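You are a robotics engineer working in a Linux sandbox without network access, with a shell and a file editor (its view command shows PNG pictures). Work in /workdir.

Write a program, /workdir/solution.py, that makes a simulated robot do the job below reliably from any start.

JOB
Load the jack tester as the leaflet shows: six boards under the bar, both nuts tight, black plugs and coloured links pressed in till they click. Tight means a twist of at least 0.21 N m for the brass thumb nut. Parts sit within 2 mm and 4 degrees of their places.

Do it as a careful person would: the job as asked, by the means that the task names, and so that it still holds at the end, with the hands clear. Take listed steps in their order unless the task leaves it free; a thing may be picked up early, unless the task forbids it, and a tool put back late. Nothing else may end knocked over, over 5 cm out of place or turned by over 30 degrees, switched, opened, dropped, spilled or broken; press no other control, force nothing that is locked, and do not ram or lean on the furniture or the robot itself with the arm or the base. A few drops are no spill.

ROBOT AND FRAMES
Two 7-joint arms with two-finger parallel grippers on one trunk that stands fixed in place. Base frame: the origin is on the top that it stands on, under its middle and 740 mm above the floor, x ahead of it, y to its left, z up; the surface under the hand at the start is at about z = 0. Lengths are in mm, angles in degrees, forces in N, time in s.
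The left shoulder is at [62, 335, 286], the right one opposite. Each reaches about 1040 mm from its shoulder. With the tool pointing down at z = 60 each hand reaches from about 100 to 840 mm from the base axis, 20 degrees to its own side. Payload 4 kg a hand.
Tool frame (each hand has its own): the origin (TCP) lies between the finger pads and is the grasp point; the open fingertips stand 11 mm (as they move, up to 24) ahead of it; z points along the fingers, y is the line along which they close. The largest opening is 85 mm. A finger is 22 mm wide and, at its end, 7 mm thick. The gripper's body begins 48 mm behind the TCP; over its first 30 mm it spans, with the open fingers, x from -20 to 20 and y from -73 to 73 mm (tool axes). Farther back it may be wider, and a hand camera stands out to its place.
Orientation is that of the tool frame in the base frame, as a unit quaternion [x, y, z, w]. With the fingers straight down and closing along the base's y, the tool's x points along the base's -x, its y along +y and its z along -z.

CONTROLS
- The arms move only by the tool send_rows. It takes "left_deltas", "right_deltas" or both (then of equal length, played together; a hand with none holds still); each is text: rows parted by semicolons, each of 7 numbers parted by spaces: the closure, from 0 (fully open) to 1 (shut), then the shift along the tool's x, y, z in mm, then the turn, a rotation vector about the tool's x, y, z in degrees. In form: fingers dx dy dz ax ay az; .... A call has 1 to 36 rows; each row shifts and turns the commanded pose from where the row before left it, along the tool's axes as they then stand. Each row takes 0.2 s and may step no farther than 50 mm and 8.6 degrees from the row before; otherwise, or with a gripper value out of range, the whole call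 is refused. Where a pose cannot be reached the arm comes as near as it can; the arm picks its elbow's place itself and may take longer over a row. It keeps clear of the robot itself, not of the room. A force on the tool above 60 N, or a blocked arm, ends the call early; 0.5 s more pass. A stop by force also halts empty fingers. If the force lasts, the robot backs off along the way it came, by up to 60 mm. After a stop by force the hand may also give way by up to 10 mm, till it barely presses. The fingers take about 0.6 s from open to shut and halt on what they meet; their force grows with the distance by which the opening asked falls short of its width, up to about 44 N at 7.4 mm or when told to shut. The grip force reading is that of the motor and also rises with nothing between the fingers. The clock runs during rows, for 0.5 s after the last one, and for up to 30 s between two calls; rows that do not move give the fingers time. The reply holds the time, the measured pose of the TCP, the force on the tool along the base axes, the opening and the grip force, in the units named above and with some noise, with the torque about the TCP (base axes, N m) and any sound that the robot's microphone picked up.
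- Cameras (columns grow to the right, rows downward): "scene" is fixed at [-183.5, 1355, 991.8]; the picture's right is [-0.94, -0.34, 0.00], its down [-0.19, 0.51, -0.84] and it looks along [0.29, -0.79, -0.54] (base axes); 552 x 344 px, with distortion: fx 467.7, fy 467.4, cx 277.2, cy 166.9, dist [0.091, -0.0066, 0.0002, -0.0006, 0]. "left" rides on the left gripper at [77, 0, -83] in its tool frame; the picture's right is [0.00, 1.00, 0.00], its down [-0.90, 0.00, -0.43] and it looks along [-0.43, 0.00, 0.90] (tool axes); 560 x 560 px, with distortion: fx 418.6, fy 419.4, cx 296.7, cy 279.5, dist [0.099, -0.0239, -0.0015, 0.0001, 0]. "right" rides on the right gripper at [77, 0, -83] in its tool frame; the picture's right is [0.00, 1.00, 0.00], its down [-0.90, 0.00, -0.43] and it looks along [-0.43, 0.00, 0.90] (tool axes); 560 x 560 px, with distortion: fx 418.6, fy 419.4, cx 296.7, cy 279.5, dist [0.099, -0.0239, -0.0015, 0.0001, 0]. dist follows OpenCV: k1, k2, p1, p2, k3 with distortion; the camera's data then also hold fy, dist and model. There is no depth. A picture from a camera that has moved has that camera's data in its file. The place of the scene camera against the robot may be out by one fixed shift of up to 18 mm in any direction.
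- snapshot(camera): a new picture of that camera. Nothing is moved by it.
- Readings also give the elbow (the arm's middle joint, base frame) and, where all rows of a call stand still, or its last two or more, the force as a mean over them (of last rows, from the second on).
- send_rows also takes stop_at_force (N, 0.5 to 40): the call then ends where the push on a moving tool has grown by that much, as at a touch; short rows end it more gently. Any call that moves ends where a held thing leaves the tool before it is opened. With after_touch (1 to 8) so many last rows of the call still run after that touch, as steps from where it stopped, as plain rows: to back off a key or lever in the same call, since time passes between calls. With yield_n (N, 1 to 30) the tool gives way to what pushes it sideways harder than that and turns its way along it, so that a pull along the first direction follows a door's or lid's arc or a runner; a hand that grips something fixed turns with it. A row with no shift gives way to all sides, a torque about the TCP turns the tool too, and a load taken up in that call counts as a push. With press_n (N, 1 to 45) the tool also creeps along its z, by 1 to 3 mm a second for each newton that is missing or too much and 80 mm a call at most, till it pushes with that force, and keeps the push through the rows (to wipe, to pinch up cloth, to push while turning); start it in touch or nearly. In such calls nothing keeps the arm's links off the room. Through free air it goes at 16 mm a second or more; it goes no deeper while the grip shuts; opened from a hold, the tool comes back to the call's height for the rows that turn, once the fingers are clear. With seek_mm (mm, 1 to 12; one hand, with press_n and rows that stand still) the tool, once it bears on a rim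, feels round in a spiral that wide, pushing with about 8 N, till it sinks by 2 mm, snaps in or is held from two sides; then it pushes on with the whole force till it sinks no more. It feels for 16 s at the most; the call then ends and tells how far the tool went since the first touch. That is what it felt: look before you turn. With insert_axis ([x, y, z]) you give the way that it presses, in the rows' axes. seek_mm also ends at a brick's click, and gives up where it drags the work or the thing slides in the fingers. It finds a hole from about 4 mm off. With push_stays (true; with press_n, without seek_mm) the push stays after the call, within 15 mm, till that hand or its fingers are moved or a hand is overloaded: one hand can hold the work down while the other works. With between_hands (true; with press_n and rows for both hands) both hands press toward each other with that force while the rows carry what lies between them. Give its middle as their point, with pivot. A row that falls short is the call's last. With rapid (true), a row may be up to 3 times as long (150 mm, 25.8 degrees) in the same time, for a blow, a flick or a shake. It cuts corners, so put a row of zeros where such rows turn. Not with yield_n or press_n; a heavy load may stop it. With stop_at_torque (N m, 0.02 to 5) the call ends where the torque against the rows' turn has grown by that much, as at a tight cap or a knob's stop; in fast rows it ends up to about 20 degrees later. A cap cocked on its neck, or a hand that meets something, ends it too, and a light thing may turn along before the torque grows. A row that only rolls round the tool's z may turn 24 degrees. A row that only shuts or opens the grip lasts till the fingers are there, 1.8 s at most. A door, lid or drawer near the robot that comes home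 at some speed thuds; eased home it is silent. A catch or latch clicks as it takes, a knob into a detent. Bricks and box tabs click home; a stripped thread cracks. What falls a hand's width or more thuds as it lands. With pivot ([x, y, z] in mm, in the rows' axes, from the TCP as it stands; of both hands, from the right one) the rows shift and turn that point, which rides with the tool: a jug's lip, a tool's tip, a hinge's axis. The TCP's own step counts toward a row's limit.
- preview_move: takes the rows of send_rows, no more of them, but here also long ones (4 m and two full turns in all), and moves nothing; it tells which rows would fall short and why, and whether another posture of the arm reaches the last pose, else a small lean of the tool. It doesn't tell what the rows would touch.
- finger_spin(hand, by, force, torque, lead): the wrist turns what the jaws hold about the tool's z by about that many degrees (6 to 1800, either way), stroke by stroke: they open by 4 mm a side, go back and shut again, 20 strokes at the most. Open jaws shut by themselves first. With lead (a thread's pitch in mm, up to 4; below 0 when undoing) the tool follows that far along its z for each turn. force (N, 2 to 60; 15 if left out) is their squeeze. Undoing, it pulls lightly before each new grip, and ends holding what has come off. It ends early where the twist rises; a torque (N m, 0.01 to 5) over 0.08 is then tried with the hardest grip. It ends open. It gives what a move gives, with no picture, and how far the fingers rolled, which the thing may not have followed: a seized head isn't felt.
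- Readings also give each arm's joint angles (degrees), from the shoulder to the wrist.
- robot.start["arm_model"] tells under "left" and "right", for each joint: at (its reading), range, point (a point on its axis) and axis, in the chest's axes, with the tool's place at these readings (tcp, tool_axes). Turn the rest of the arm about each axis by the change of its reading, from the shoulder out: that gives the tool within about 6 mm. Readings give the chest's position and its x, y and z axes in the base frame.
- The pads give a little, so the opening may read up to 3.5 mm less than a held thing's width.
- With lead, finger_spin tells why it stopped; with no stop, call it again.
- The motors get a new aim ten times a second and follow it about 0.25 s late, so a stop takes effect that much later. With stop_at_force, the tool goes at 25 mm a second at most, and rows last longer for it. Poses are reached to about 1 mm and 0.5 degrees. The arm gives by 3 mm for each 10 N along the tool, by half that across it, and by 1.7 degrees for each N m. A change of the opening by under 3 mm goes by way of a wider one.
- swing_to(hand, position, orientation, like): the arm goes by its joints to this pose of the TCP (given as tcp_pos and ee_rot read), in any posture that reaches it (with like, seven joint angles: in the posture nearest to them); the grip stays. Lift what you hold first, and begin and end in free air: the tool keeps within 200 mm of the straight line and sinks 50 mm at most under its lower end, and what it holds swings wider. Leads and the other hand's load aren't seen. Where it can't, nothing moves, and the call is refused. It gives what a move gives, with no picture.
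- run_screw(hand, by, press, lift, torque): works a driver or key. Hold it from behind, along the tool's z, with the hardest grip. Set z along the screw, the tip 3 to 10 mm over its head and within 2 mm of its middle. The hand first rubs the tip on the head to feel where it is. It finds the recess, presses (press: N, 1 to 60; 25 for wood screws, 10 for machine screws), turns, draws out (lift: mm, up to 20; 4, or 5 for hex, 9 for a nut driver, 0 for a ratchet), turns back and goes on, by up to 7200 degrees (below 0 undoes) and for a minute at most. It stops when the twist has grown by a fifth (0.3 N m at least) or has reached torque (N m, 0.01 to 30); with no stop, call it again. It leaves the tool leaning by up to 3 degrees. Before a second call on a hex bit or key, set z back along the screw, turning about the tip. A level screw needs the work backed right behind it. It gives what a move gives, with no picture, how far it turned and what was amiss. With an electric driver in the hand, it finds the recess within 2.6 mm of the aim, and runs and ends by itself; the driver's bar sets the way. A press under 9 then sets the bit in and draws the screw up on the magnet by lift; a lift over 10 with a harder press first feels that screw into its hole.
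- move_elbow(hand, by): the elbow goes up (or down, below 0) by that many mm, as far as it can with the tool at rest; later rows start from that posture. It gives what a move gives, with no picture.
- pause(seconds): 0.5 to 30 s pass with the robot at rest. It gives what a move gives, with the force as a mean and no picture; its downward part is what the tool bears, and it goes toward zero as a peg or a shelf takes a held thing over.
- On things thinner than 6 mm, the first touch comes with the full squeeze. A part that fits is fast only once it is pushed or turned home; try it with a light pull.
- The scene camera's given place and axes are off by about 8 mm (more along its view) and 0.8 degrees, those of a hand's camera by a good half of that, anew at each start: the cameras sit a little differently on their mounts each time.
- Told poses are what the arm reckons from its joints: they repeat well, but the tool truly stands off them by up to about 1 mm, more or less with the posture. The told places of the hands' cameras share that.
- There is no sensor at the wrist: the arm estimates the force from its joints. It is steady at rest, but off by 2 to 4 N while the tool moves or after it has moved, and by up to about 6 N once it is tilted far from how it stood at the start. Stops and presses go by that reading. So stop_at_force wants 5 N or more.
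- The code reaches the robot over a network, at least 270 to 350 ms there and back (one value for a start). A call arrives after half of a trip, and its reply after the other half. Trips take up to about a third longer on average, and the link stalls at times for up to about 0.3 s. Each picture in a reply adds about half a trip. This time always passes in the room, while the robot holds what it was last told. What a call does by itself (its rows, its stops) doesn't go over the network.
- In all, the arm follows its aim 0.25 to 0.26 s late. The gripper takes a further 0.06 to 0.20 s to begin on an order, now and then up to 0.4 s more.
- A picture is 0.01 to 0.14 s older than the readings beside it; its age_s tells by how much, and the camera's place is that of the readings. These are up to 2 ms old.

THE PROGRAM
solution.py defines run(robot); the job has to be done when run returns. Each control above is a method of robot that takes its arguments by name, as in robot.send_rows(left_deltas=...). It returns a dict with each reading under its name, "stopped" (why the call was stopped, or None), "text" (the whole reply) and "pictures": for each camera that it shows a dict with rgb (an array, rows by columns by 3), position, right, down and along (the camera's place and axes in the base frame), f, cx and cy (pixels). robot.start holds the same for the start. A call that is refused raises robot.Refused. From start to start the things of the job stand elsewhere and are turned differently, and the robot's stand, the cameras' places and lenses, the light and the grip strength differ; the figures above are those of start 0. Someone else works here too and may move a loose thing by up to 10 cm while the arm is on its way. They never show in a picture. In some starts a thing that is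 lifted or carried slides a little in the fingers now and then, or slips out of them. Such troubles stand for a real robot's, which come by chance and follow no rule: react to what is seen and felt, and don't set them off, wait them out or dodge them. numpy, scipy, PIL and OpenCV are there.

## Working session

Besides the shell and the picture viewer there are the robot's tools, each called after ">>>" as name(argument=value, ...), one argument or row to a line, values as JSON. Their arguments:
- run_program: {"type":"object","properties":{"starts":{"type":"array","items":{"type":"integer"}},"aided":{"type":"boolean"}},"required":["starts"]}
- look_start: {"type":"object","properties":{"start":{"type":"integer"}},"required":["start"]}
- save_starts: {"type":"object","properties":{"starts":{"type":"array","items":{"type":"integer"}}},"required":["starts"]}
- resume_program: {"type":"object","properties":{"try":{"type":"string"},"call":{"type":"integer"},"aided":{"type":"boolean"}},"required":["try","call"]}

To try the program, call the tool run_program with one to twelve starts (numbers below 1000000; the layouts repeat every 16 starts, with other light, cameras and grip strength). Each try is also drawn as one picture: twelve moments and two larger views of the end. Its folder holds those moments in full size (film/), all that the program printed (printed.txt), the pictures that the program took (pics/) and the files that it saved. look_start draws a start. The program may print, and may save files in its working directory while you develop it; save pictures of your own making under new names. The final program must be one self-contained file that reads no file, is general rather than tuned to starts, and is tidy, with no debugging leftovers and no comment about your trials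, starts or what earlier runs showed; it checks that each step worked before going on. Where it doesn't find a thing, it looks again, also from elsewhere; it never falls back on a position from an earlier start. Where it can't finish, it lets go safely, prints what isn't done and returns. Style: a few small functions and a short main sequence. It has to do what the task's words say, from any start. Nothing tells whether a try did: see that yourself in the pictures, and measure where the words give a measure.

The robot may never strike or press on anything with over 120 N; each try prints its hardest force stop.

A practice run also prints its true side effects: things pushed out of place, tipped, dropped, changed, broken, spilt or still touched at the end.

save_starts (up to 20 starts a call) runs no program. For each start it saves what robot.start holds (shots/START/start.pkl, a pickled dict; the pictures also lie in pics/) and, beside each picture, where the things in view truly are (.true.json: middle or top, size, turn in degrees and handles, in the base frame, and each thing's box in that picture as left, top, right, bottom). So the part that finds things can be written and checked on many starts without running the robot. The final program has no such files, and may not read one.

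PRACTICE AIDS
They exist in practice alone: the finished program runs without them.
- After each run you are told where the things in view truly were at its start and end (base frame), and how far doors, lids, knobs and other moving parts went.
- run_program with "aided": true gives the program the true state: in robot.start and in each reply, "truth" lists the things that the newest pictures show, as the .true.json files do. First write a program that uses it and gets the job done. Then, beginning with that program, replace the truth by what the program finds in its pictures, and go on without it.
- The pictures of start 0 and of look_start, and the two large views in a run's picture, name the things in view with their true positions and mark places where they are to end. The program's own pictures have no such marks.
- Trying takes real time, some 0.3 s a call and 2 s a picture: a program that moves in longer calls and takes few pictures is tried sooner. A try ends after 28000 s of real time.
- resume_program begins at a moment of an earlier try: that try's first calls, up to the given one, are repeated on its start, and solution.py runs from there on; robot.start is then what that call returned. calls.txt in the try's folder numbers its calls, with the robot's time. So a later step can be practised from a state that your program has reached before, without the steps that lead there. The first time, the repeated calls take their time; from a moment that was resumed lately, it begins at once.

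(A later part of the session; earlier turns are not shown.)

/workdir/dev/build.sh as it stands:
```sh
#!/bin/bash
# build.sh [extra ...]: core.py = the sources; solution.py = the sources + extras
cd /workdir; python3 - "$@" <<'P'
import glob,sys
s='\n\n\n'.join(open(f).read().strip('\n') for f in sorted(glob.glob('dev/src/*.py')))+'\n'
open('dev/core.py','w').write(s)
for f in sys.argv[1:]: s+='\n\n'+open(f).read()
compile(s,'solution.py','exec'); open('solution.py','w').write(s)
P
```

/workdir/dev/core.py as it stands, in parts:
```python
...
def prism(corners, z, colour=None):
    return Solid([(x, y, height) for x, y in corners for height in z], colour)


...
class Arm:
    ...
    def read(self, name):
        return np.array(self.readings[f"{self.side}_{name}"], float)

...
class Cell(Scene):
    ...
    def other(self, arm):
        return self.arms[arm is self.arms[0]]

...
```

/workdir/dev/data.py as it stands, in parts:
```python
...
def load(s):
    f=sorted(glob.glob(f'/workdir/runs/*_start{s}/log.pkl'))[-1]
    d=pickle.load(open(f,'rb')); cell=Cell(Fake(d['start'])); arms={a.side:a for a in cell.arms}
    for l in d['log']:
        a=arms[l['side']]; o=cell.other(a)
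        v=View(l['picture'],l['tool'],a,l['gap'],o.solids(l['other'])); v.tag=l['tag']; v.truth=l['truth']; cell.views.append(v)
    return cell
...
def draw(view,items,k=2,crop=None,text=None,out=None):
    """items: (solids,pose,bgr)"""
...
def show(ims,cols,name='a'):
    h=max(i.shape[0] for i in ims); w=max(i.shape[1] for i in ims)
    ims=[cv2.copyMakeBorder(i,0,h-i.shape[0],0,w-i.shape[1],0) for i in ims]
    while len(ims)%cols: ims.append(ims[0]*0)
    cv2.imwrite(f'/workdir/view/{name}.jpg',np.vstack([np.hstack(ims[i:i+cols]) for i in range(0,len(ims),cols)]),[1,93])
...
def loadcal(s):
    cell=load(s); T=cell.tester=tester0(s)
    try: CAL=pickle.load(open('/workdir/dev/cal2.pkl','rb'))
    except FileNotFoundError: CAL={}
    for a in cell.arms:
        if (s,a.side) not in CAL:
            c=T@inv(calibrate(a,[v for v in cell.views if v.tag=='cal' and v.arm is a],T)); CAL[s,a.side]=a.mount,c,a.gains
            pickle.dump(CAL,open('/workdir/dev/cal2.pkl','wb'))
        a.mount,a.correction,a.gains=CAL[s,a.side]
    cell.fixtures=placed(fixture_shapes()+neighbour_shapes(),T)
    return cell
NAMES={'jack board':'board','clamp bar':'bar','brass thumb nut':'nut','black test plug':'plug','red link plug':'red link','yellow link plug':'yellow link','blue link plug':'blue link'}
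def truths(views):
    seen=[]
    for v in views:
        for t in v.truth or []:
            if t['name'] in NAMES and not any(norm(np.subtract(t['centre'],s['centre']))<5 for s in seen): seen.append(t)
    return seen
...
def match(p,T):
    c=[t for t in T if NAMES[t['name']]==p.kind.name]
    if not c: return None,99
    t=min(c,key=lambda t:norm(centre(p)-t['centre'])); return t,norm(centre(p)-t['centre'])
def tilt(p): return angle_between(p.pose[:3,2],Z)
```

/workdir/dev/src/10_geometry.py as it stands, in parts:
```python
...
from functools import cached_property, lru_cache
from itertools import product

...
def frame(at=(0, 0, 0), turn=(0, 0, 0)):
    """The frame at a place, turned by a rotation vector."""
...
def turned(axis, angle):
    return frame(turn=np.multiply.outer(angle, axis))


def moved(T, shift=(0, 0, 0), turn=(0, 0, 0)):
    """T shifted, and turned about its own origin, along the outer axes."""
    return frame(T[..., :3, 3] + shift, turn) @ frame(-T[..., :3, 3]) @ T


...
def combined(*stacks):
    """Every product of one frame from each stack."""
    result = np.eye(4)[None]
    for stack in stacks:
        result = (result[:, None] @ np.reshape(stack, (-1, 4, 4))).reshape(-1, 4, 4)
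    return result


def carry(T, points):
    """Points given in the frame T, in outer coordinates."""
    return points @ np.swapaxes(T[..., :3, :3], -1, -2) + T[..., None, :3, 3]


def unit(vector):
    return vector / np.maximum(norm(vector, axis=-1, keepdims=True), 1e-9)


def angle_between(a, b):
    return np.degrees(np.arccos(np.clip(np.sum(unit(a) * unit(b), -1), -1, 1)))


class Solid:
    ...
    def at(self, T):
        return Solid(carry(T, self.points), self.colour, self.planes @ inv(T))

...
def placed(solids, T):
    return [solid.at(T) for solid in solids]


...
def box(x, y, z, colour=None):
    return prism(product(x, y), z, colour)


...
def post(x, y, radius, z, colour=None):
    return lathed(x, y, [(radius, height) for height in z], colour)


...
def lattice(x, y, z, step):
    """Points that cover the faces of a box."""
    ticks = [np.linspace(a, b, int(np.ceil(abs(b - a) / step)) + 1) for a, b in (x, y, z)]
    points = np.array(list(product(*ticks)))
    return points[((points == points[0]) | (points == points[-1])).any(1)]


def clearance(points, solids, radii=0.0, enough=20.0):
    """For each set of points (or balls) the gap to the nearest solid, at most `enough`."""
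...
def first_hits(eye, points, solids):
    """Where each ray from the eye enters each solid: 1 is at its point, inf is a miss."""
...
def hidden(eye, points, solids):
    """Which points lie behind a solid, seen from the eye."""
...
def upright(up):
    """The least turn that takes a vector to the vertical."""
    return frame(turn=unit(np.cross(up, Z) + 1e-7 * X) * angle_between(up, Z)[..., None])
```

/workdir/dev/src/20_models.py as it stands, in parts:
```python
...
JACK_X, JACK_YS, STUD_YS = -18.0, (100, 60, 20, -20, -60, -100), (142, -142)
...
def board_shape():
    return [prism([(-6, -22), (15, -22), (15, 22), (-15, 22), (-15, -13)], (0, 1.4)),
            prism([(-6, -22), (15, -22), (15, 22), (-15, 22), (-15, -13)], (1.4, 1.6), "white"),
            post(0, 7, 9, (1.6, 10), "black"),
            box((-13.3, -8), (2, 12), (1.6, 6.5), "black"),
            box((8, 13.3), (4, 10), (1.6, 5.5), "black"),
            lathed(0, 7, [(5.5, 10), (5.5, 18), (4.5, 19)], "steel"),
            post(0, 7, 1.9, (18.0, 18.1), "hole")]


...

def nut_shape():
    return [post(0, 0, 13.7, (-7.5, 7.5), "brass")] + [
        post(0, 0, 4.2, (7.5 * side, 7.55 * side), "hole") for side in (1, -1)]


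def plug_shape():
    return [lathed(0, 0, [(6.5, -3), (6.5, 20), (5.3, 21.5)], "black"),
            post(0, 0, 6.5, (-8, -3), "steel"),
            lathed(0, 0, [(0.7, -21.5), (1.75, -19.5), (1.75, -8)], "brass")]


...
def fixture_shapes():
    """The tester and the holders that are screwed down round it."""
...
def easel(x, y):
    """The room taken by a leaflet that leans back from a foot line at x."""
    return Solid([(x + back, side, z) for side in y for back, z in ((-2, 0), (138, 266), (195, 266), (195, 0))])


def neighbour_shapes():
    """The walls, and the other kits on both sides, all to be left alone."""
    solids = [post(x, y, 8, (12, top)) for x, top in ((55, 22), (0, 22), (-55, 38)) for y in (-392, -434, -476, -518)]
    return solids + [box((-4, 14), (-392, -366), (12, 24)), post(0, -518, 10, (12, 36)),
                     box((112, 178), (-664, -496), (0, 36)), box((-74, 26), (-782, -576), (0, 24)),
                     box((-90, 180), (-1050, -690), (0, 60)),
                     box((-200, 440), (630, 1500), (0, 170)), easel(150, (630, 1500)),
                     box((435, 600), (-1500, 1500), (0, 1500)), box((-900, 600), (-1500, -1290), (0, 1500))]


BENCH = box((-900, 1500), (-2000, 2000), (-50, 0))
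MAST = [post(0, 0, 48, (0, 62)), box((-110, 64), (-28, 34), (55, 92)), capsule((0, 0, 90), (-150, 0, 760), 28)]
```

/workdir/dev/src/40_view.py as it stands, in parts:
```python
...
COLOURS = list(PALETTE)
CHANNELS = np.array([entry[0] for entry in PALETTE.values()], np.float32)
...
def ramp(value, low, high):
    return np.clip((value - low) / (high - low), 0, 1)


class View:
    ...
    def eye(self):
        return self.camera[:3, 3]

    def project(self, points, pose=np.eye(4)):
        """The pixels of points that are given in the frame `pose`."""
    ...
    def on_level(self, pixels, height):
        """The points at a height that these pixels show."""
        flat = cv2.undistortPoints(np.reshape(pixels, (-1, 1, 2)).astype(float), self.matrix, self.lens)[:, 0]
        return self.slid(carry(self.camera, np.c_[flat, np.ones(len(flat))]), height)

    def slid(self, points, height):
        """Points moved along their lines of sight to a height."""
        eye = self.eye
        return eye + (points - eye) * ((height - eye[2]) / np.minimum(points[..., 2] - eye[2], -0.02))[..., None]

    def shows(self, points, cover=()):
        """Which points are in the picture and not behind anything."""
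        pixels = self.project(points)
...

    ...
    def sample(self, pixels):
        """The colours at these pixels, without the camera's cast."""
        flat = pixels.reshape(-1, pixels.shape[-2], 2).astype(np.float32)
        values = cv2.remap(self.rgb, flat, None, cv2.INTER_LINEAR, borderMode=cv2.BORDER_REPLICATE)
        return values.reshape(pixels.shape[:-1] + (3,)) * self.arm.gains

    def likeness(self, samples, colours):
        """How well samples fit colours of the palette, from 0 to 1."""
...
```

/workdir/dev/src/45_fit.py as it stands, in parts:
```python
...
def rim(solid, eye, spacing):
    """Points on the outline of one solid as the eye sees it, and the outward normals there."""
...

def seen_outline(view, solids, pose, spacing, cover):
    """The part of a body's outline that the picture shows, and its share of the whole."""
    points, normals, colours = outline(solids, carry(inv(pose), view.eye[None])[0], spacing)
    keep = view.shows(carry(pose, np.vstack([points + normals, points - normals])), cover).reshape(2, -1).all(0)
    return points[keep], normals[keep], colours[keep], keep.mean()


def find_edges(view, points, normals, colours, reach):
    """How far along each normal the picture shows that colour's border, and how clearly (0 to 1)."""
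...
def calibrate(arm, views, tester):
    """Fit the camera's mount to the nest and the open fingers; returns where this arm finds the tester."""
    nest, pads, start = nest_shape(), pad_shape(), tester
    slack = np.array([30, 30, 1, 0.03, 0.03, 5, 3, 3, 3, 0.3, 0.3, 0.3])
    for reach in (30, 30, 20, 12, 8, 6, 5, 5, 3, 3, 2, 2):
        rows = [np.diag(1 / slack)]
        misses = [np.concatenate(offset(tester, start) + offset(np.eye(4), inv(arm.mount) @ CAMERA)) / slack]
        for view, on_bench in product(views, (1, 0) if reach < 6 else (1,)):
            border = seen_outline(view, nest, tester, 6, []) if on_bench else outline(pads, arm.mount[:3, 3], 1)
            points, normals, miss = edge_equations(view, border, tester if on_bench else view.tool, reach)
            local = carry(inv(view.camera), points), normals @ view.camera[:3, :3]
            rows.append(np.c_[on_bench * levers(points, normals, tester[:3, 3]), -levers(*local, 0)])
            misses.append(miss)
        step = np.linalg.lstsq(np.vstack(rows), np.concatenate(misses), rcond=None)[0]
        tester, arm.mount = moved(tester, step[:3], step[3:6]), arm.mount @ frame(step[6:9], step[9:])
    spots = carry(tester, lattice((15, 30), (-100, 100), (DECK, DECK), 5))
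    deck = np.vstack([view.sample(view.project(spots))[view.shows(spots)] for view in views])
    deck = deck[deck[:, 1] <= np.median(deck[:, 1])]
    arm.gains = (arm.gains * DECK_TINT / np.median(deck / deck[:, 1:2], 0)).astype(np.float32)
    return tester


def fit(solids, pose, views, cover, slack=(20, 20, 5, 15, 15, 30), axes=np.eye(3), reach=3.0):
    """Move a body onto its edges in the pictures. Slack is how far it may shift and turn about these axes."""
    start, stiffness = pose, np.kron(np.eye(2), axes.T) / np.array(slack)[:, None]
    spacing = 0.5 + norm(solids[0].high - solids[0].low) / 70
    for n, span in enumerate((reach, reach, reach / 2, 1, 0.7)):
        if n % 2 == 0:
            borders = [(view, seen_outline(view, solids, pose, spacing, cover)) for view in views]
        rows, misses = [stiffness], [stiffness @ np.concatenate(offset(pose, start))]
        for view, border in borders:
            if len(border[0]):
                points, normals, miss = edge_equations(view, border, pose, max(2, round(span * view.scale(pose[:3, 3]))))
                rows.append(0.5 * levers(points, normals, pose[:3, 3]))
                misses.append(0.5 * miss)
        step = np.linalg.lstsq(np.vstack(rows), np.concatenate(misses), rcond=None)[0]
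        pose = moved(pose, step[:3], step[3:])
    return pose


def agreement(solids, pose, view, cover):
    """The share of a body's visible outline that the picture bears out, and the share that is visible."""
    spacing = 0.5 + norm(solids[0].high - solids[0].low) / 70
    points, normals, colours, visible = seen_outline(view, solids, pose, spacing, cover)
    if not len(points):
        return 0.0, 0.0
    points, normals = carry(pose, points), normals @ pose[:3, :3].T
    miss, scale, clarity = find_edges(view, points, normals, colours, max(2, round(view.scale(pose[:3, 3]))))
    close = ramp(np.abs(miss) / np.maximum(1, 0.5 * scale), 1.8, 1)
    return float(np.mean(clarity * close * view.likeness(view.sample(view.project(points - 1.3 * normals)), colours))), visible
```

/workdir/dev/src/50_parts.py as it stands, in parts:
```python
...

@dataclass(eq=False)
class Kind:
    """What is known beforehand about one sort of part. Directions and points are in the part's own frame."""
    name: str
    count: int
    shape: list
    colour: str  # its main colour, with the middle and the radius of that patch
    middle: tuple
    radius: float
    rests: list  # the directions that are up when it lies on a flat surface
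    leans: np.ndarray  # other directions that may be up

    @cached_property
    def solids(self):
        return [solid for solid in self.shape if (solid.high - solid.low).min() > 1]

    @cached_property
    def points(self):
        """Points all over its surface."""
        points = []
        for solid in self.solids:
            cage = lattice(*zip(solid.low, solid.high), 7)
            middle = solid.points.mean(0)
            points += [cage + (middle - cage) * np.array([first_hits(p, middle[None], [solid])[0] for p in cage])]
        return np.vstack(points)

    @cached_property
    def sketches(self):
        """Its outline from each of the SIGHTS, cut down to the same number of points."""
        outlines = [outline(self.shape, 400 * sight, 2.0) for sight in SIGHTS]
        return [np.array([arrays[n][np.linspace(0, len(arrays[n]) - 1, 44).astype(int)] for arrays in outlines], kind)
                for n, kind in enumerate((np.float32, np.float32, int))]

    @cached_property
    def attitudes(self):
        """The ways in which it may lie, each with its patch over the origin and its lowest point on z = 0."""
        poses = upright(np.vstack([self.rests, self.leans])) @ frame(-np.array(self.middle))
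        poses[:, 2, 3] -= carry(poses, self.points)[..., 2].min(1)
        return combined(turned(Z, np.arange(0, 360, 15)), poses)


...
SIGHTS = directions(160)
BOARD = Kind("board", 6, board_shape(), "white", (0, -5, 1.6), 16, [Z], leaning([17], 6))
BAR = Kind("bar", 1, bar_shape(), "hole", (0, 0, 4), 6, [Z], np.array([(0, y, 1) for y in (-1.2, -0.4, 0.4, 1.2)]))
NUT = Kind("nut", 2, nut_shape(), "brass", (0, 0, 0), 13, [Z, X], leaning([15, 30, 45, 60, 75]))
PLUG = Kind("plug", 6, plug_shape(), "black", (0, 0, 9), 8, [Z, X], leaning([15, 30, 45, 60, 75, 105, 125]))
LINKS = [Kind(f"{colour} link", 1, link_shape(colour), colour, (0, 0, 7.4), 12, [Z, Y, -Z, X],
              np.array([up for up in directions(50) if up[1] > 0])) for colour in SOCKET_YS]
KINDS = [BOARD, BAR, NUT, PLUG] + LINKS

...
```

```bash
cd /workdir && python3 - <<'P'
s=open('dev/src/20_models.py').read()
s=s.replace('''    return [prism([(-6, -22), (15, -22), (15, 22), (-15, 22), (-15, -13)], (0, 1.4)),
            prism([(-6, -22), (15, -22), (15, 22), (-15, 22), (-15, -13)], (1.4, 1.6), "white"),
''','''    corners = [(-6, -22), (15, -22), (15, 22), (-15, 22), (-15, -13)]
    return [prism(corners, (0.1, 1.5)), prism(corners, (1.5, 1.6), "white"), prism(corners, (0, 0.1), "white"),
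''')
open('dev/src/20_models.py','w').write(s)
P
dev/build.sh; cd dev; export OMP_NUM_THREADS=1; python3 t_spot.py a 0 2 3 7 9 10 > /tmp/a.txt 2>&1 & python3 t_spot.py b 11 12 13 14 15 2>&1 | tail -12; wait; tail -12 /tmp/a.txt
```

```text
11 {'board': 163, 'nut': 58, 'plug': 212, 'blue link': 11, 'yellow link': 48, 'red link': 10} 14.5s [array([ 206., -219.]), array([ 215., -891.])] 18
   best bo0.88 bo0.85 bo0.90 bo0.80 bo0.81 ba0.00 nu0.93 nu0.84 pl0.80 pl0.83 pl0.71 pl0.73 pl0.84 pl0.00 re0.94 ye1.00 bl0.90 bo0.78
12 {'board': 149, 'nut': 58, 'plug': 192, 'blue link': 6, 'yellow link': 63, 'red link': 7} 13.2s [array([ 217., -212.]), array([ 217., -761.])] 17
   best bo0.74 bo0.87 bo0.84 bo0.87 bo0.91 bo0.90 ba0.00 nu0.88 nu1.00 pl0.85 pl0.78 pl0.84 pl0.88 pl0.74 pl0.85 re0.98 ye1.00
13 {'board': 133, 'nut': 67, 'plug': 178, 'blue link': 11, 'yellow link': 55, 'red link': 9} 12.2s [array([ 179., -134.]), array([ 216., -857.])] 17
   best bo0.92 bo0.76 bo0.89 bo0.84 bo0.90 ba0.00 nu0.79 nu0.84 pl0.81 pl0.62 pl0.79 pl0.83 pl0.86 pl0.82 re1.00 ye0.99 bo0.83
14 {'board': 139, 'nut': 59, 'plug': 170, 'blue link': 11, 'yellow link': 58, 'red link': 10} 12.8s [array([ 199., -111.]), array([ 217., -797.])] 18
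   best bo0.89 bo0.80 bo0.86 bo0.83 bo0.89 bo0.00 ba0.00 nu0.83 nu0.60 pl0.81 pl0.83 pl0.67 pl0.75 pl0.77 re1.00 ye1.00 pl0.81 bl1.00
15 {'board': 134, 'nut': 37, 'plug': 217, 'blue link': 6, 'yellow link': 42, 'red link': 10} 12.6s [array([ 180., -123.]), array([ 215., -889.])] 18
   best bo0.89 bo0.89 bo0.91 bo0.65 bo0.87 bo0.91 ba0.00 nu0.79 pl0.90 pl0.78 pl0.75 pl0.85 pl0.83 pl0.82 re1.00 bl0.82 nu0.84 ye0.97
0 {'board': 168, 'nut': 37, 'plug': 218, 'blue link': 11, 'yellow link': 47, 'red link': 8} 13.7s [array([ 211., -233.]), array([ 202., -867.])] 18
   best bo0.88 bo0.84 bo0.93 bo0.89 bo0.91 bo0.90 ba0.00 nu1.00 nu0.81 pl0.79 pl0.68 pl0.81 pl0.80 pl0.00 pl0.75 re1.00 ye0.97 bl1.00
2 {'board': 145, 'nut': 53, 'plug': 201, 'blue link': 7, 'yellow link': 56, 'red link': 11} 12.5s [array([ 209., -225.]), array([ 216., -858.])] 18
   best bo0.68 bo0.88 bo0.90 bo0.87 bo0.84 bo0.84 ba0.00 nu0.99 nu0.93 pl0.81 pl0.79 pl0.71 pl0.84 pl0.66 pl0.82 re0.00 ye1.00 bl1.00
3 {'board': 157, 'nut': 50, 'plug': 206, 'blue link': 11, 'yellow link': 50, 'red link': 9} 13.7s [array([ 172., -124.]), array([ 217., -928.])] 18
   best bo0.91 bo0.82 bo0.91 bo0.87 bo0.00 bo0.92 ba0.00 nu0.00 nu1.00 pl0.78 pl0.80 pl0.70 pl0.72 re0.00 ye0.93 bl0.99 pl0.83 pl0.96
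7 {'board': 170, 'nut': 40, 'plug': 206, 'blue link': 9, 'yellow link': 44, 'red link': 12} 13.6s [array([ 217., -215.]), array([ 217., -939.])] 18
   best bo0.93 bo0.91 bo0.65 bo0.89 bo0.92 bo0.84 ba0.00 nu0.98 nu1.00 pl0.75 pl0.57 pl0.86 pl0.86 pl0.71 pl0.81 re1.00 ye1.00 bl0.77
9 {'board': 145, 'nut': 60, 'plug': 209, 'blue link': 7, 'yellow link': 61, 'red link': 9} 13.4s [array([ 192., -200.]), array([ 197., -841.])] 16
   best bo0.00 bo0.59 bo0.80 bo0.88 bo0.81 bo0.91 ba0.00 nu0.81 nu1.00 pl0.86 pl0.84 pl0.85 pl0.81 pl0.81 pl0.82 re1.00
10 {'board': 164, 'nut': 37, 'plug': 195, 'blue link': 11, 'yellow link': 40, 'red link': 12} 11.4s [array([ 195., -232.]), array([ 218., -915.])] 17
   best bo0.83 bo0.79 bo0.90 bo0.91 bo0.92 bo0.85 ba0.00 nu0.98 nu1.00 pl0.86 pl0.75 pl0.66 pl0.79 pl0.74 pl0.90 re1.00 ye1.00
```

```bash
cd /workdir/dev && cat > t_show.py <<'P'
from data import *
res=sum((pickle.load(open(f'/tmp/res{k}.pkl','rb')) for k in 'ab'),[])
ims=[]
for k,n in (('board',20),('plug',30),('nut',20),('yellow link',10),('red link',5),('blue link',5)):
    ims+=[r[-1] for r in sorted([r for r in res if r[2]==k and r[4]>=8],key=lambda r:-r[3])[:n]]
    g=np.array([(r[3],r[4],abs(min(r[6],180-r[6] if k=='nut' else 999)-min(r[7],180-r[7] if k=='nut' else 999))) for r in res if r[2]==k and r[4]<8])
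    print(k,len(g),np.percentile(g,(5,25,50,75,95),0).T.ravel())
show(ims,10)
P
python3 t_show.py
```

```text
board 131 [ 0.58  0.75  0.83  0.89  0.91  1.23  2.04  2.82  4.05  6.38  0.93  2.16  2.99  4.08 11.8 ]
plug 127 [ 0.57  0.66  0.74  0.81  0.86  0.6   1.27  2.22  3.84  6.72  0.95  3.58  5.86 10.75 34.26]
nut 52 [ 0.38  0.67  0.8   0.88  1.    0.98  2.06  3.08  4.59  6.6   4.93 10.29 19.23 27.77 46.32]
yellow link 23 [ 0.69  0.85  0.93  1.    1.    1.55  2.12  2.53  4.    7.68  0.64  1.66  3.03 14.6  50.44]
red link 14 [ 0.74  0.95  1.    1.    1.    0.89  1.57  1.96  2.64  5.53  1.17  2.18  5.45  9.58 18.54]
blue link 14 [ 0.58  0.78  0.93  1.    1.    1.85  2.53  3.72  5.92  7.52  2.8   3.97 12.07 55.3  92.36]
```

View /workdir/view/a.jpg

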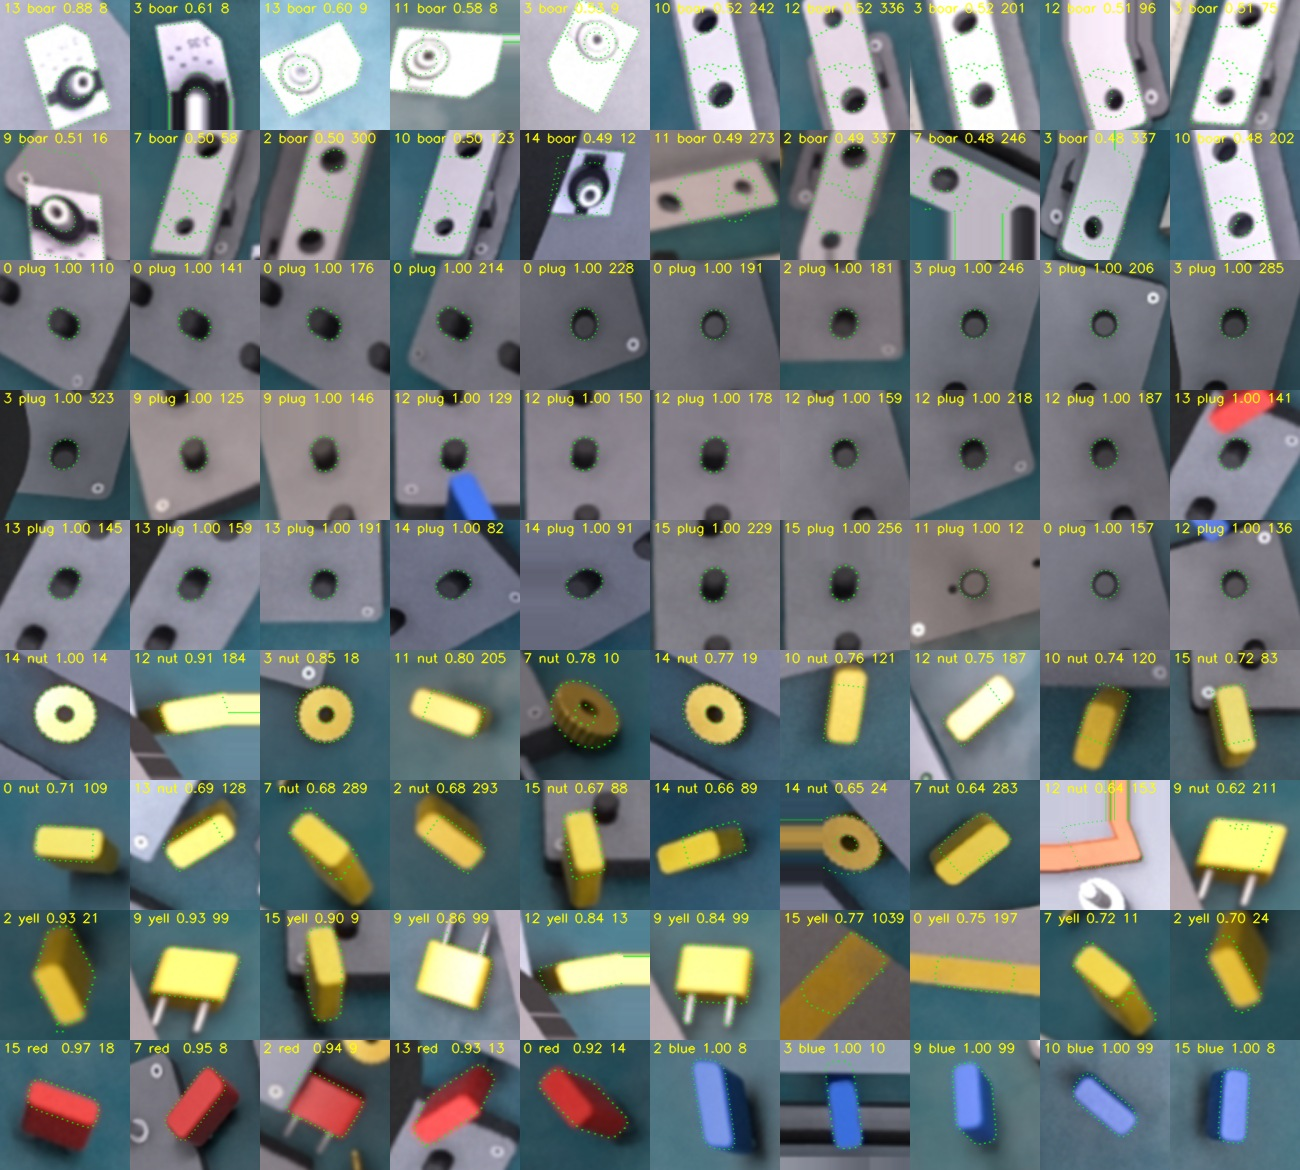

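```bash
cd /workdir && python3 - <<'P'
s=open('dev/src/45_fit.py').read()
a=s.index('def agreement')
s=s[:a]+'''def agreement(solids, pose, view, cover):
    """How many mm of a body's outline the picture bears out, how many are in sight, and what share of all that is."""
    points, normals, colours, visible = seen_outline(view, solids, pose, cover)
    if not len(points):
        return 0.0, 0.0, 0.0
    points, normals = carry(pose, points), normals @ pose[:3, :3].T
    miss, scale, clarity = find_edges(view, points, normals, colours, max(2, round(view.scale(pose[:3, 3]))))
    close = ramp(np.abs(miss) / np.maximum(1, 0.5 * scale), 2, 0.6)
    like = view.likeness(view.sample(view.project(points - 1.3 * normals)), colours)
    return np.sum(clarity * close * like) * spacing_for(solids), len(points) * spacing_for(solids), visible
'''
s=s.replace('''def seen_outline(view, solids, pose, spacing, cover):''','''def spacing_for(solids):
    return 0.5 + norm(solids[0].high - solids[0].low) / 60


def seen_outline(view, solids, pose, cover):''').replace("view.eye[None])[0], spacing)","view.eye[None])[0], spacing_for(solids))")
s=s.replace("seen_outline(view, nest, tester, 6, [])","seen_outline(view, nest, tester, [])").replace("seen_outline(view, solids, pose, spacing, cover)","seen_outline(view, solids, pose, cover)")
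s=s.replace("    spacing = 0.5 + norm(solids[0].high - solids[0].low) / 70\n","")
open('dev/src/45_fit.py','w').write(s)

s=open('dev/src/40_view.py').read()
s=s.replace("borderMode=cv2.BORDER_REPLICATE","borderValue=(0, 255, 0)")
open('dev/src/40_view.py','w').write(s)

s=open('dev/src/20_models.py').read()
a=s.index('def neighbour_shapes'); b=s.index('BENCH =')
s=s[:a]+'''def neighbour_shapes():
    """The walls, and the other kits on both sides, all to be left alone."""
    solids = [post(x, y, 8, (12, top)) for x, top in ((55, 22), (0, 22), (-55, 38)) for y in (-392, -434, -476, -518)]
    return solids + [box((-4, 14), (-392, -366), (12, 24)), post(0, -518, 10, (12, 36)),
                     box((112, 178), (-664, -496), (0, 36)), box((-74, 26), (-782, -576), (0, 24)),
                     box((-90, 180), (-1050, -690), (0, 60)),
                     box((-200, 440), (630, 1500), (0, 170)), easel(150, (630, 1500)),
                     box((435, 600), (-1500, 1500), (0, 1500)), box((-900, 600), (-1500, -1290), (0, 1500))]


'''+s[b:]
open('dev/src/20_models.py','w').write(s)

s=open('dev/src/50_parts.py').read()
s=s[:s.index('@dataclass(eq=False)\nclass Part')]
s=s.replace('''        """Its outline from each of the SIGHTS, cut down to the same number of points."""''','''        """Its outline from each of the SIGHTS, cut down to the same number of points, and a weight for its length."""''')
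s=s.replace('''        return [np.array([arrays[n]''','''        lengths = np.array([len(points) for points, _, _ in outlines])
        return [np.array([arrays[n]''').replace("(np.float32, np.float32, int))]","(np.float32, np.float32, int))] + [(lengths / lengths.max()) ** 0.2]")
s+='''@dataclass(eq=False)
class Part:
    kind: Kind
    pose: np.ndarray
    score: float = 0.0  # the share of its outline that the pictures bear out
    evidence: float = 0.0  # the same in mm, less what they contradict
    views: list = field(default_factory=list)  # the pictures that show it where it is now
    in_hand: np.ndarray = None
    seated: bool = False

    @property
    def middle(self):
        return carry(self.pose, np.array([self.kind.middle]))[0]

    def solids(self):
        return placed(self.kind.solids, self.pose)

    def overlaps(self, other):
        core = carry(self.pose, 0.7 * self.kind.points + 0.3 * np.array(self.kind.middle))
        return clearance(carry(inv(other.pose), core), other.kind.solids, enough=0) < -1


def judged(kind, pose, views, cover):
    """A part in this pose, with what the pictures say to it."""
    borne, length, visible = np.array([agreement(kind.shape, pose, view, cover) for view in views]).T
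    return Part(kind, pose, borne.sum() / max(length.sum(), 1) * ramp(visible.sum(), 0.1, 0.7),
                borne.sum() - 0.45 * length.sum(), [view for view, share in zip(views, visible) if share > 0.3])


def rough_scores(kind, poses, view, margin):
    """How well a part in each of many poses would explain the picture."""
    sights = (unit(np.einsum("nij,ni->nj", poses[:, :3, :3], view.eye - poses[:, :3, 3])) @ SIGHTS.T).argmax(1)
    points, normals, colours, weights = kind.sketches
    inner, outer = (view.sample(view.project((points + step * normals)[sights], poses)) for step in (-margin, margin))
    colours = colours[sights]
    contrast = np.einsum("npc,npc->np", inner - outer, CHANNELS[colours]) / (inner[..., 1] + outer[..., 1] + 30)
    return np.mean(view.likeness(inner, colours) * (0.15 + ramp(contrast, 0.02, 0.2)), 1) * weights[sights]


def search(kind, poses, views):
    """The few best poses near first guesses that were made for the first view."""
    scores = rough_scores(kind, poses, views[0], 2.5)
    if scores.max() < 0.4:
        return []
    poses = poses[np.argsort(-scores)[:120]]
    if len(views) > 1:
        origins = poses[:, :3, 3]
        poses = np.concatenate([moved(poses, views[0].slid(origins, origins[:, 2] + up) - origins) for up in range(-8, 29, 4)])
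    poses = poses[np.argsort(-sum(rough_scores(kind, poses, view, 2.5) for view in views))[:20]]
    random, swing = np.random.default_rng(0), min(1, 25 / np.ptp(kind.points[:, 0]))
    for shift, turn, margin in ((1.2, 7, 1.8), (0.6, 4, 1.2)):
        shifts, turns = random.normal(size=(2, 30 * len(poses), 3))
        poses = moved(np.repeat(poses, 30, 0), shift * shifts, turn * swing * turns)
        scores = np.mean([rough_scores(kind, poses, view, margin) for view in views], 0).reshape(-1, 30)
        poses, scores = poses[scores.argmax(1) + 30 * np.arange(len(scores))], scores.max(1)
    best = []
    for n in np.argsort(-scores):
        if scores[n] > max(0.33, 0.85 * scores.max()) and all(
                norm(poses[n, :3, 3] - pose[:3, 3]) > 5 or angle_between(poses[n, :3, 2], pose[:3, 2]) > 15 for pose in best):
            best.append(poses[n])
    return best[:3]


def patches(kind, view, middle, extent, height=12.0):
    """Points at a height that lie in line with blobs of a kind's main colour, the clearest first."""
    step = kind.radius / 4
    ticks = np.arange(-extent - 3 * kind.radius, extent + 3 * kind.radius, step)
    grid = np.stack(np.meshgrid(middle[0] + ticks, middle[1] + ticks, height), -1)[:, :, 0].astype(np.float32)
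    like = view.likeness(view.sample(view.project(grid)), COLOURS.index(kind.colour))
    blobs = cv2.GaussianBlur(like, (0, 0), 2.2) - cv2.GaussianBlur(like, (0, 0), 5.5)
    peaks = (blobs > 0.15) & (blobs == cv2.dilate(blobs, np.ones((9, 9))))
    points = grid[peaks][np.argsort(-blobs[peaks])].astype(float)
    return points[np.abs(points - middle)[:, :2].max(1) < extent]


def guesses(kind, view, foot):
    """Poses of a part whose patch is in line with a point of the surface that it lies on."""
    poses = combined(frame(foot + lattice((-1, 1), (-1, 1), (0, 0), 1) * kind.radius * 0.28), kind.attitudes)
    heights = carry(poses, np.array([kind.middle]))[:, 0, 2]
    return moved(poses, (view.slid(foot, heights) - foot) * (1, 1, 0))


def bar_guesses(holes):
    """Poses of the bar that put two of its holes on these points."""
    poses = []
    for a, b in combinations(holes, 2):
        pitches = round(norm(b - a) / 40)
        if 1 <= pitches <= 3 and abs(norm(b - a) / pitches - 40) < 4:
            between = frame((a + b) / 2, np.degrees(np.arctan2(*(b - a)[1::-1])) * Z)
            poses += [between @ frame((20 * pitches - x, 0, -8)) for x in JACK_YS[:-pitches]]
    return combined(poses, BAR.attitudes[:len(BAR.leans) + 1])


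class Scene:
    """What is known of the bench, and how it is found in pictures."""

    def __init__(self, standing):
        self.standing = standing
        self.fixtures = []
        self.leaflets = [easel(420, (-1500, 1500)), box((690, 900), (-1500, 1500), (0, 1500))]
        self.tester = None
        self.parts = []

    def supports(self, without=None):
        seated = [solid for part in self.parts if part.seated and part is not without for solid in part.solids()]
        return [BENCH] + self.fixtures + seated

    def cover(self, without=None):
        return self.supports(without) + self.standing + self.leaflets

    def obstacles(self, without=None):
        loose = [solid for part in self.parts if not part.seated and part is not without for solid in part.solids()]
        return self.cover(without) + loose

    def fit_leaflets(self, views):
        sheet = box((0, 297), (-210, 210), (-0.5, 0), "paper").at(turned(Y, -62))
        points, normals = rim(sheet, np.array([-300, 0, 500]), 30)
        self.leaflets = []
        for y, spare in ((0, easel(170, (-300, 320))), (-650, easel(205, (-950, -385)))):
            poses = self.tester @ frame(lattice((150, 270), (y - 160, y + 160), (0, 0), 7))
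            scores = sum((view.likeness(view.sample(view.project(points - side * 7 * normals, poses)), COLOURS.index("paper"))
                          * side).sum(1) for view in views for side in (1, -1))
            pose = fit([sheet], poses[scores.argmax()], views, self.standing, (30, 30, 0.01, 0.01, 0.01, 5), reach=8)
            self.leaflets.append(easel(0, (-212, 212)).at(pose) if scores.max() > 5 else spare.at(self.tester))

    def feet(self, view, points):
        """Where the lines of sight through these points meet a surface on which a part could lie."""
        if not len(points):
            return points
        feet = view.eye + (points - view.eye) * np.minimum(first_hits(view.eye, points, self.supports()).min(1), 9)[:, None]
        x, y, _ = carry(inv(self.tester), feet).T
        return feet[view.shows(feet, self.standing + self.leaflets) & (x > -370) & (x < 425) & (y > -690) & (y < 615)]

    def flattened(self, part):
        """The pose in which a part would lie flat on the surface under it, if that is about how it lies."""
        ups = np.vstack([part.kind.rests, np.negative(part.kind.rests)]) @ part.pose[:3, :3].T
        if part.kind.round and abs(part.pose[2, 2]) < 0.5:
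            ups = (Z - part.pose[2, 2] * part.pose[:3, 2])[None]
        up = ups[ups[:, 2].argmax()]
        pose = frame(part.middle) @ upright(up) @ frame(-part.middle) @ part.pose
        drops = np.arange(-3, 3, 0.1)
        poses = moved(pose, np.outer(-drops, Z))
        touching = clearance(carry(poses, part.kind.points), self.supports(), enough=1) < 0.05
        return poses[touching.argmax()] if angle_between(up, Z) < 12 and touching.argmax() else None

    def refined(self, kind, poses, views, reach=2.0):
        """The part that explains the pictures best, starting from these poses."""
        cover, slack = self.cover(), (20, 20, 10 if len(views) > 1 else 1, 15, 15, 30)
        parts = [judged(kind, fit(kind.shape, pose, views, cover, slack, reach=reach), views, cover) for pose in poses]
        best = max(parts, key=lambda part: part.evidence, default=None)
        if not best or best.score < 0.45:
            return None
        pose = self.flattened(best)
        if pose is not None:
            flat = judged(kind, fit(kind.shape, pose, views, cover, (9, 9, 0.01, 0.01, 0.01, 30), reach=1.5), views, cover)
            return flat if flat.score > best.score - 0.04 else best
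        return best

    def explains(self, view, point):
        """Whether a part that is well borne out lies in line with this point."""
        sure = [part for part in self.parts if part.seated or (part.score > 0.7 and len(part.views) > 1)]
        near = point + lattice((-4, 4), (-4, 4), (0, 0), 8)
        return bool(sure) and hidden(view.eye, 2 * near - view.eye, [solid for part in sure for solid in part.solids()]).any()

    def admit(self, part):
        """Add a part to those known, unless a better one is in its place."""
        if part and part.score > 0.52:
            rivals = [other for other in self.parts if other.overlaps(part) or part.overlaps(other)]
            if all(not other.seated and other.evidence < part.evidence for other in rivals):
                self.parts = [other for other in self.parts if other not in rivals] + [part]

    def find_parts(self, views, middle=None, extent=380, kinds=KINDS):
        """Look for parts not yet known in pictures taken at about the same time."""
        cover = self.cover()
        for kind, view in product(kinds, views):
            centre = view.on_level((280, 250), 12)[0] if middle is None else view.slid(middle, 12)
            points = patches(kind, view, centre, extent + 100 * (kind is BAR))
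            for foot in self.feet(view, points) if kind is not BAR else [None]:
                if kind is BAR:
                    poses, others = bar_guesses(points[view.shows(points, self.standing + self.leaflets)][:50]), views
                elif not self.explains(view, foot):
                    poses = guesses(kind, view, foot)
                else:
                    continue
                if len(poses):
                    self.admit(self.examine(kind, poses, view, views, cover))

    def examine(self, kind, poses, view, views, cover):
        scores = rough_scores(kind, poses, view, 2.5)
        if scores.max() < 0.4:
            return None
        poses = poses[np.argsort(-scores)[:120]]
        body = carry(poses[0], kind.points[::5]) + 3 * Z
        worth = {other: other.shows(body, cover).mean() for other in views if other is not view}
        others = sorted((other for other in worth if worth[other] > 0.4), key=lambda other: -worth[other] * other.scale(body[0]))
        views = [view] + others[:2]
        return self.refined(kind, search(kind, poses, views), views)
'''
s=s.replace('''    scores = rough_scores(kind, poses, views[0], 2.5)
    if scores.max() < 0.4:
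        return []
    poses = poses[np.argsort(-scores)[:120]]
''','')
s=s.replace("    leans: np.ndarray  # other directions that may be up\n","    leans: np.ndarray  # other directions that may be up\n    round: bool = False\n")
s=s.replace("45, 60, 75]))","45, 60, 75]), True)").replace("105, 125]))","105, 125]), True)").replace("KINDS = [BOARD, BAR, NUT, PLUG] + LINKS","KINDS = [BAR, BOARD, *LINKS, NUT, PLUG]")
open('dev/src/50_parts.py','w').write(s)
s=open('dev/src/10_geometry.py').read()
s=s.replace("from itertools import product","from itertools import combinations, product")
open('dev/src/10_geometry.py','w').write(s)
s=open('dev/data.py').read()
s=s.replace("cell.fixtures=placed(fixture_shapes()+neighbour_shapes(),T)","cell.fixtures=placed(fixture_shapes(),T); cell.standing+=placed(neighbour_shapes(),T)")
open('dev/data.py','w').write(s)
P
cat > dev/t_spot.py <<'P'
from data import *
res=[]
for s in map(int,sys.argv[2:]):
    cell=loadcal(s); views=[v for v in cell.views if v.tag!='close']; T=truths(cell.views)
    cell.fit_leaflets(views); t0=time.time()
    cell.find_parts(views); t1=time.time()-t0
    hit=set()
    for p in cell.parts:
        t,d=match(p,T); 
        if d<8: hit.add(id(t))
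        f=lambda a:min(a,180-a) if p.kind in(NUT,BAR) else a
        dt=abs(f(tilt(p))-f(t['tilt'])) if t else 99
        res.append((s,p.kind.name,p.score,d,dt,len(p.views),[draw(v,[(p.kind.shape,p.pose,(0,255,0))],3,(p.middle,32 if p.kind is not BAR else 160),out=130,text=f'{s} {p.kind.name[:3]} {p.score:.2f} {d:.0f} {dt:.0f}') for v in (p.views*2)[:2]]))
    print(s,'%.1fs'%t1,len(T),len(cell.parts),'missed',[(NAMES[t['name']],(t['centre']-cell.tester[:3,3]).astype(int).tolist()) for t in T if id(t) not in hit])
pickle.dump(res,open(f'/tmp/res{sys.argv[1]}.pkl','wb'))
P
cat > dev/t_show.py <<'P'
from data import *
res=sum((pickle.load(open(f'/tmp/res{k}.pkl','rb')) for k in 'ab'),[])
for k in KINDS:
    g=np.array([r[2:5] for r in res if r[1]==k.name and r[3]<8]); print(k.name,len(g),np.percentile(g,(5,50,80,95),0).T.ravel())
bad=[r for r in res if r[3]>4 or r[4]>12]; print(len(bad))
show([i for r in bad[:45] for i in r[-1]],10)
P
cat > dev/both.sh <<'P'
cd /workdir; dev/build.sh; cd dev; export OMP_NUM_THREADS=1; python3 $1 a 0 2 3 7 9 10 > /tmp/a.txt 2>&1 & python3 $1 b 11 12 13 14 15 >/tmp/b.txt 2>&1; wait; tail -12 /tmp/a.txt; grep -q Traceback /tmp/a.txt || tail -12 /tmp/b.txt
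P
bash dev/both.sh t_spot.py && cd dev && python3 t_show.py
```

```text
0 29.3s 18 19 missed []
2 28.1s 18 18 missed []
3 26.9s 18 18 missed [('plug', [53, -182, 14])]
7 27.4s 18 19 missed []
9 31.5s 16 18 missed [('board', [-23, 311, 15]), ('board', [-125, 398, 9])]
10 26.6s 17 18 missed []
/workdir/dev/core.py:654: RuntimeWarning: Mean of empty slice.
  return points[keep], normals[keep], colours[keep], keep.mean()
numpy/_core/_methods.py:144: RuntimeWarning: invalid value encountered in scalar divide
  ret = ret.dtype.type(ret / rcount)
11 26.7s 18 19 missed [('yellow link', [-160, -104, 20])]
12 28.2s 17 18 missed []
13 30.1s 17 18 missed []
14 26.6s 18 17 missed [('board', [-20, 255, 15])]
15 30.2s 18 19 missed []
bar 11 [0.95 0.98 1.   1.   0.22 0.34 1.05 2.08 0.   0.   0.2  1.22]
board 63 [0.67 0.76 0.81 0.83 0.51 1.04 1.97 3.37 0.   0.   2.06 3.11]
blue link 7 [0.73 0.83 0.86 0.86 0.67 0.99 2.16 2.72 0.48 1.79 3.5  4.72]
yellow link 9 [0.82 0.86 0.89 0.91 0.29 1.14 2.   3.25 0.   1.35 1.71 4.71]
red link 11 [0.75 0.81 0.86 0.91 0.72 1.54 2.25 2.5  0.   2.61 3.08 3.37]
nut 22 [ 0.56  0.73  0.8   0.9   0.48  1.16  2.24  3.45  0.    4.69 13.49 20.98]
plug 65 [0.6  0.71 0.75 0.79 0.38 1.01 1.37 2.32 0.   0.   2.56 5.73]
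21
```

View /workdir/view/a.jpg

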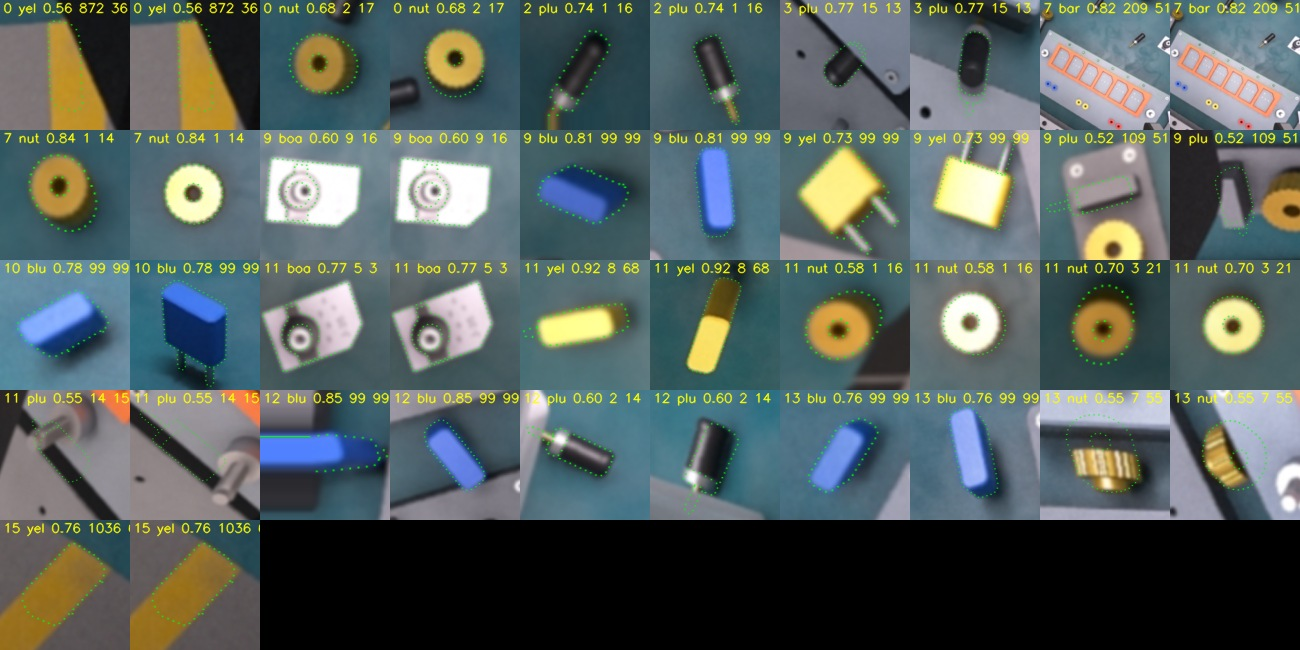

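```bash
cd /workdir && python3 - <<'P'
s=open('dev/src/20_models.py').read()
a=s.index('def nut_shape'); b=s.index('def plug_shape')
s=s[:a]+'''def nut_shape():
    return [post(0, 0, 13.6, (-2.5, 7.5), "brass"), post(0, 0, 8, (-7.5, -2.5), "brass")] + [
        post(0, 0, 3.8, (7.5 * side, 7.55 * side), "hole") for side in (1, -1)]


'''+s[b:]
open('dev/src/20_models.py','w').write(s)
P
dev/build.sh; cat > dev/t_close.py <<'P'
from data import *
res=[]
for s in map(int,sys.argv[2:]):
    cell=loadcal(s); T=truths(cell.views); cell.fit_leaflets([v for v in cell.views if v.tag!='close'])
    cl=[v for v in cell.views if v.tag=='close']
    for vs in zip(cl[::2],cl[1::2]):
        t=min(T,key=lambda t:sum(norm(v.project(np.array([t['centre']]))-(297,280)) for v in vs))
        cell.parts=[]; t0=time.time(); cell.find_parts(list(vs),np.array(t['centre']),90); t1=time.time()-t0
        o=''
        for p in cell.parts:
            u,d=match(p,T); dt=abs(tilt(p)-u['tilt']) if u else 99
            if u is t: o+=f'{p.score:.2f} {d:.1f} {dt:.0f}'
            res.append((s,p.kind.name,p.score,d,dt,u is t,p.pose,[cell.views.index(v) for v in p.views],[draw(v,[(p.kind.shape,p.pose,(0,255,0))],4,(p.pose[:3,3],26 if p.kind is not BAR else 160),out=220,text=f'{s} {p.kind.name[:3]} {p.score:.2f} {d:.0f} {dt:.0f}') for v in vs]))
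        print(s,NAMES[t['name']],t['tilt'],'%.1fs'%t1,o,end=' | ')
    print()
pickle.dump(res,open(f'/tmp/res{sys.argv[1]}.pkl','wb'))
P
bash dev/both.sh t_close.py; cd dev; python3 - <<'P'
from data import *
res=sum((pickle.load(open(f'/tmp/res{k}.pkl','rb')) for k in 'ab'),[])
ims=[]
for k,n in(('nut',6),('plug',5),('link',2),('board',2)):
    ims+=[i for r in sorted([r for r in res if k in r[1]],key=lambda r:(-r[5],-len(r[7])))[:n] for i in r[-1]]
show(ims,6)
P
```

```text
0 board 13 2.5s 0.65 0.9 1 | 0 board 11 0.3s 0.79 1.2 2 | 0 bar 10 1.0s 0.99 1.2 0 | 
2 board 9 0.6s 0.74 1.5 1 | 2 red link 90 2.0s 0.60 0.8 0 | 
3 plug 50 1.2s 0.54 1.1 1 | 3 plug 36 0.8s 0.58 1.4 1 | 
7 nut 43 0.7s 0.95 1.3 0 | 7 blue link 107 0.4s 0.78 0.8 4 | 7 board 10 0.3s 0.75 1.6 1 | 
9 plug 36 1.0s 0.60 1.0 1 | 9 board 13 1.0s 0.70 1.5 2 | 9 bar 4 0.7s 0.99 1.0 0 | 
10 plug 35 1.1s 0.55 0.5 0 | 10 plug 3 0.7s 0.60 0.9 0 | 
11 plug 79 4.7s 0.69 0.3 4 | 11 board 21 0.8s 0.73 0.7 1 | 11 board 15 0.2s 0.73 1.9 0 | 

13 plug 51 1.1s  | 13 board 11 0.5s 0.78 1.5 1 | 13 nut 90 1.4s 0.71 1.2 2 | 
14 nut 43 0.8s 0.95 0.8 0 | 14 plug 0 1.0s 0.63 1.2 1 | 
15 nut 40 0.8s 0.94 1.1 1 | 
```

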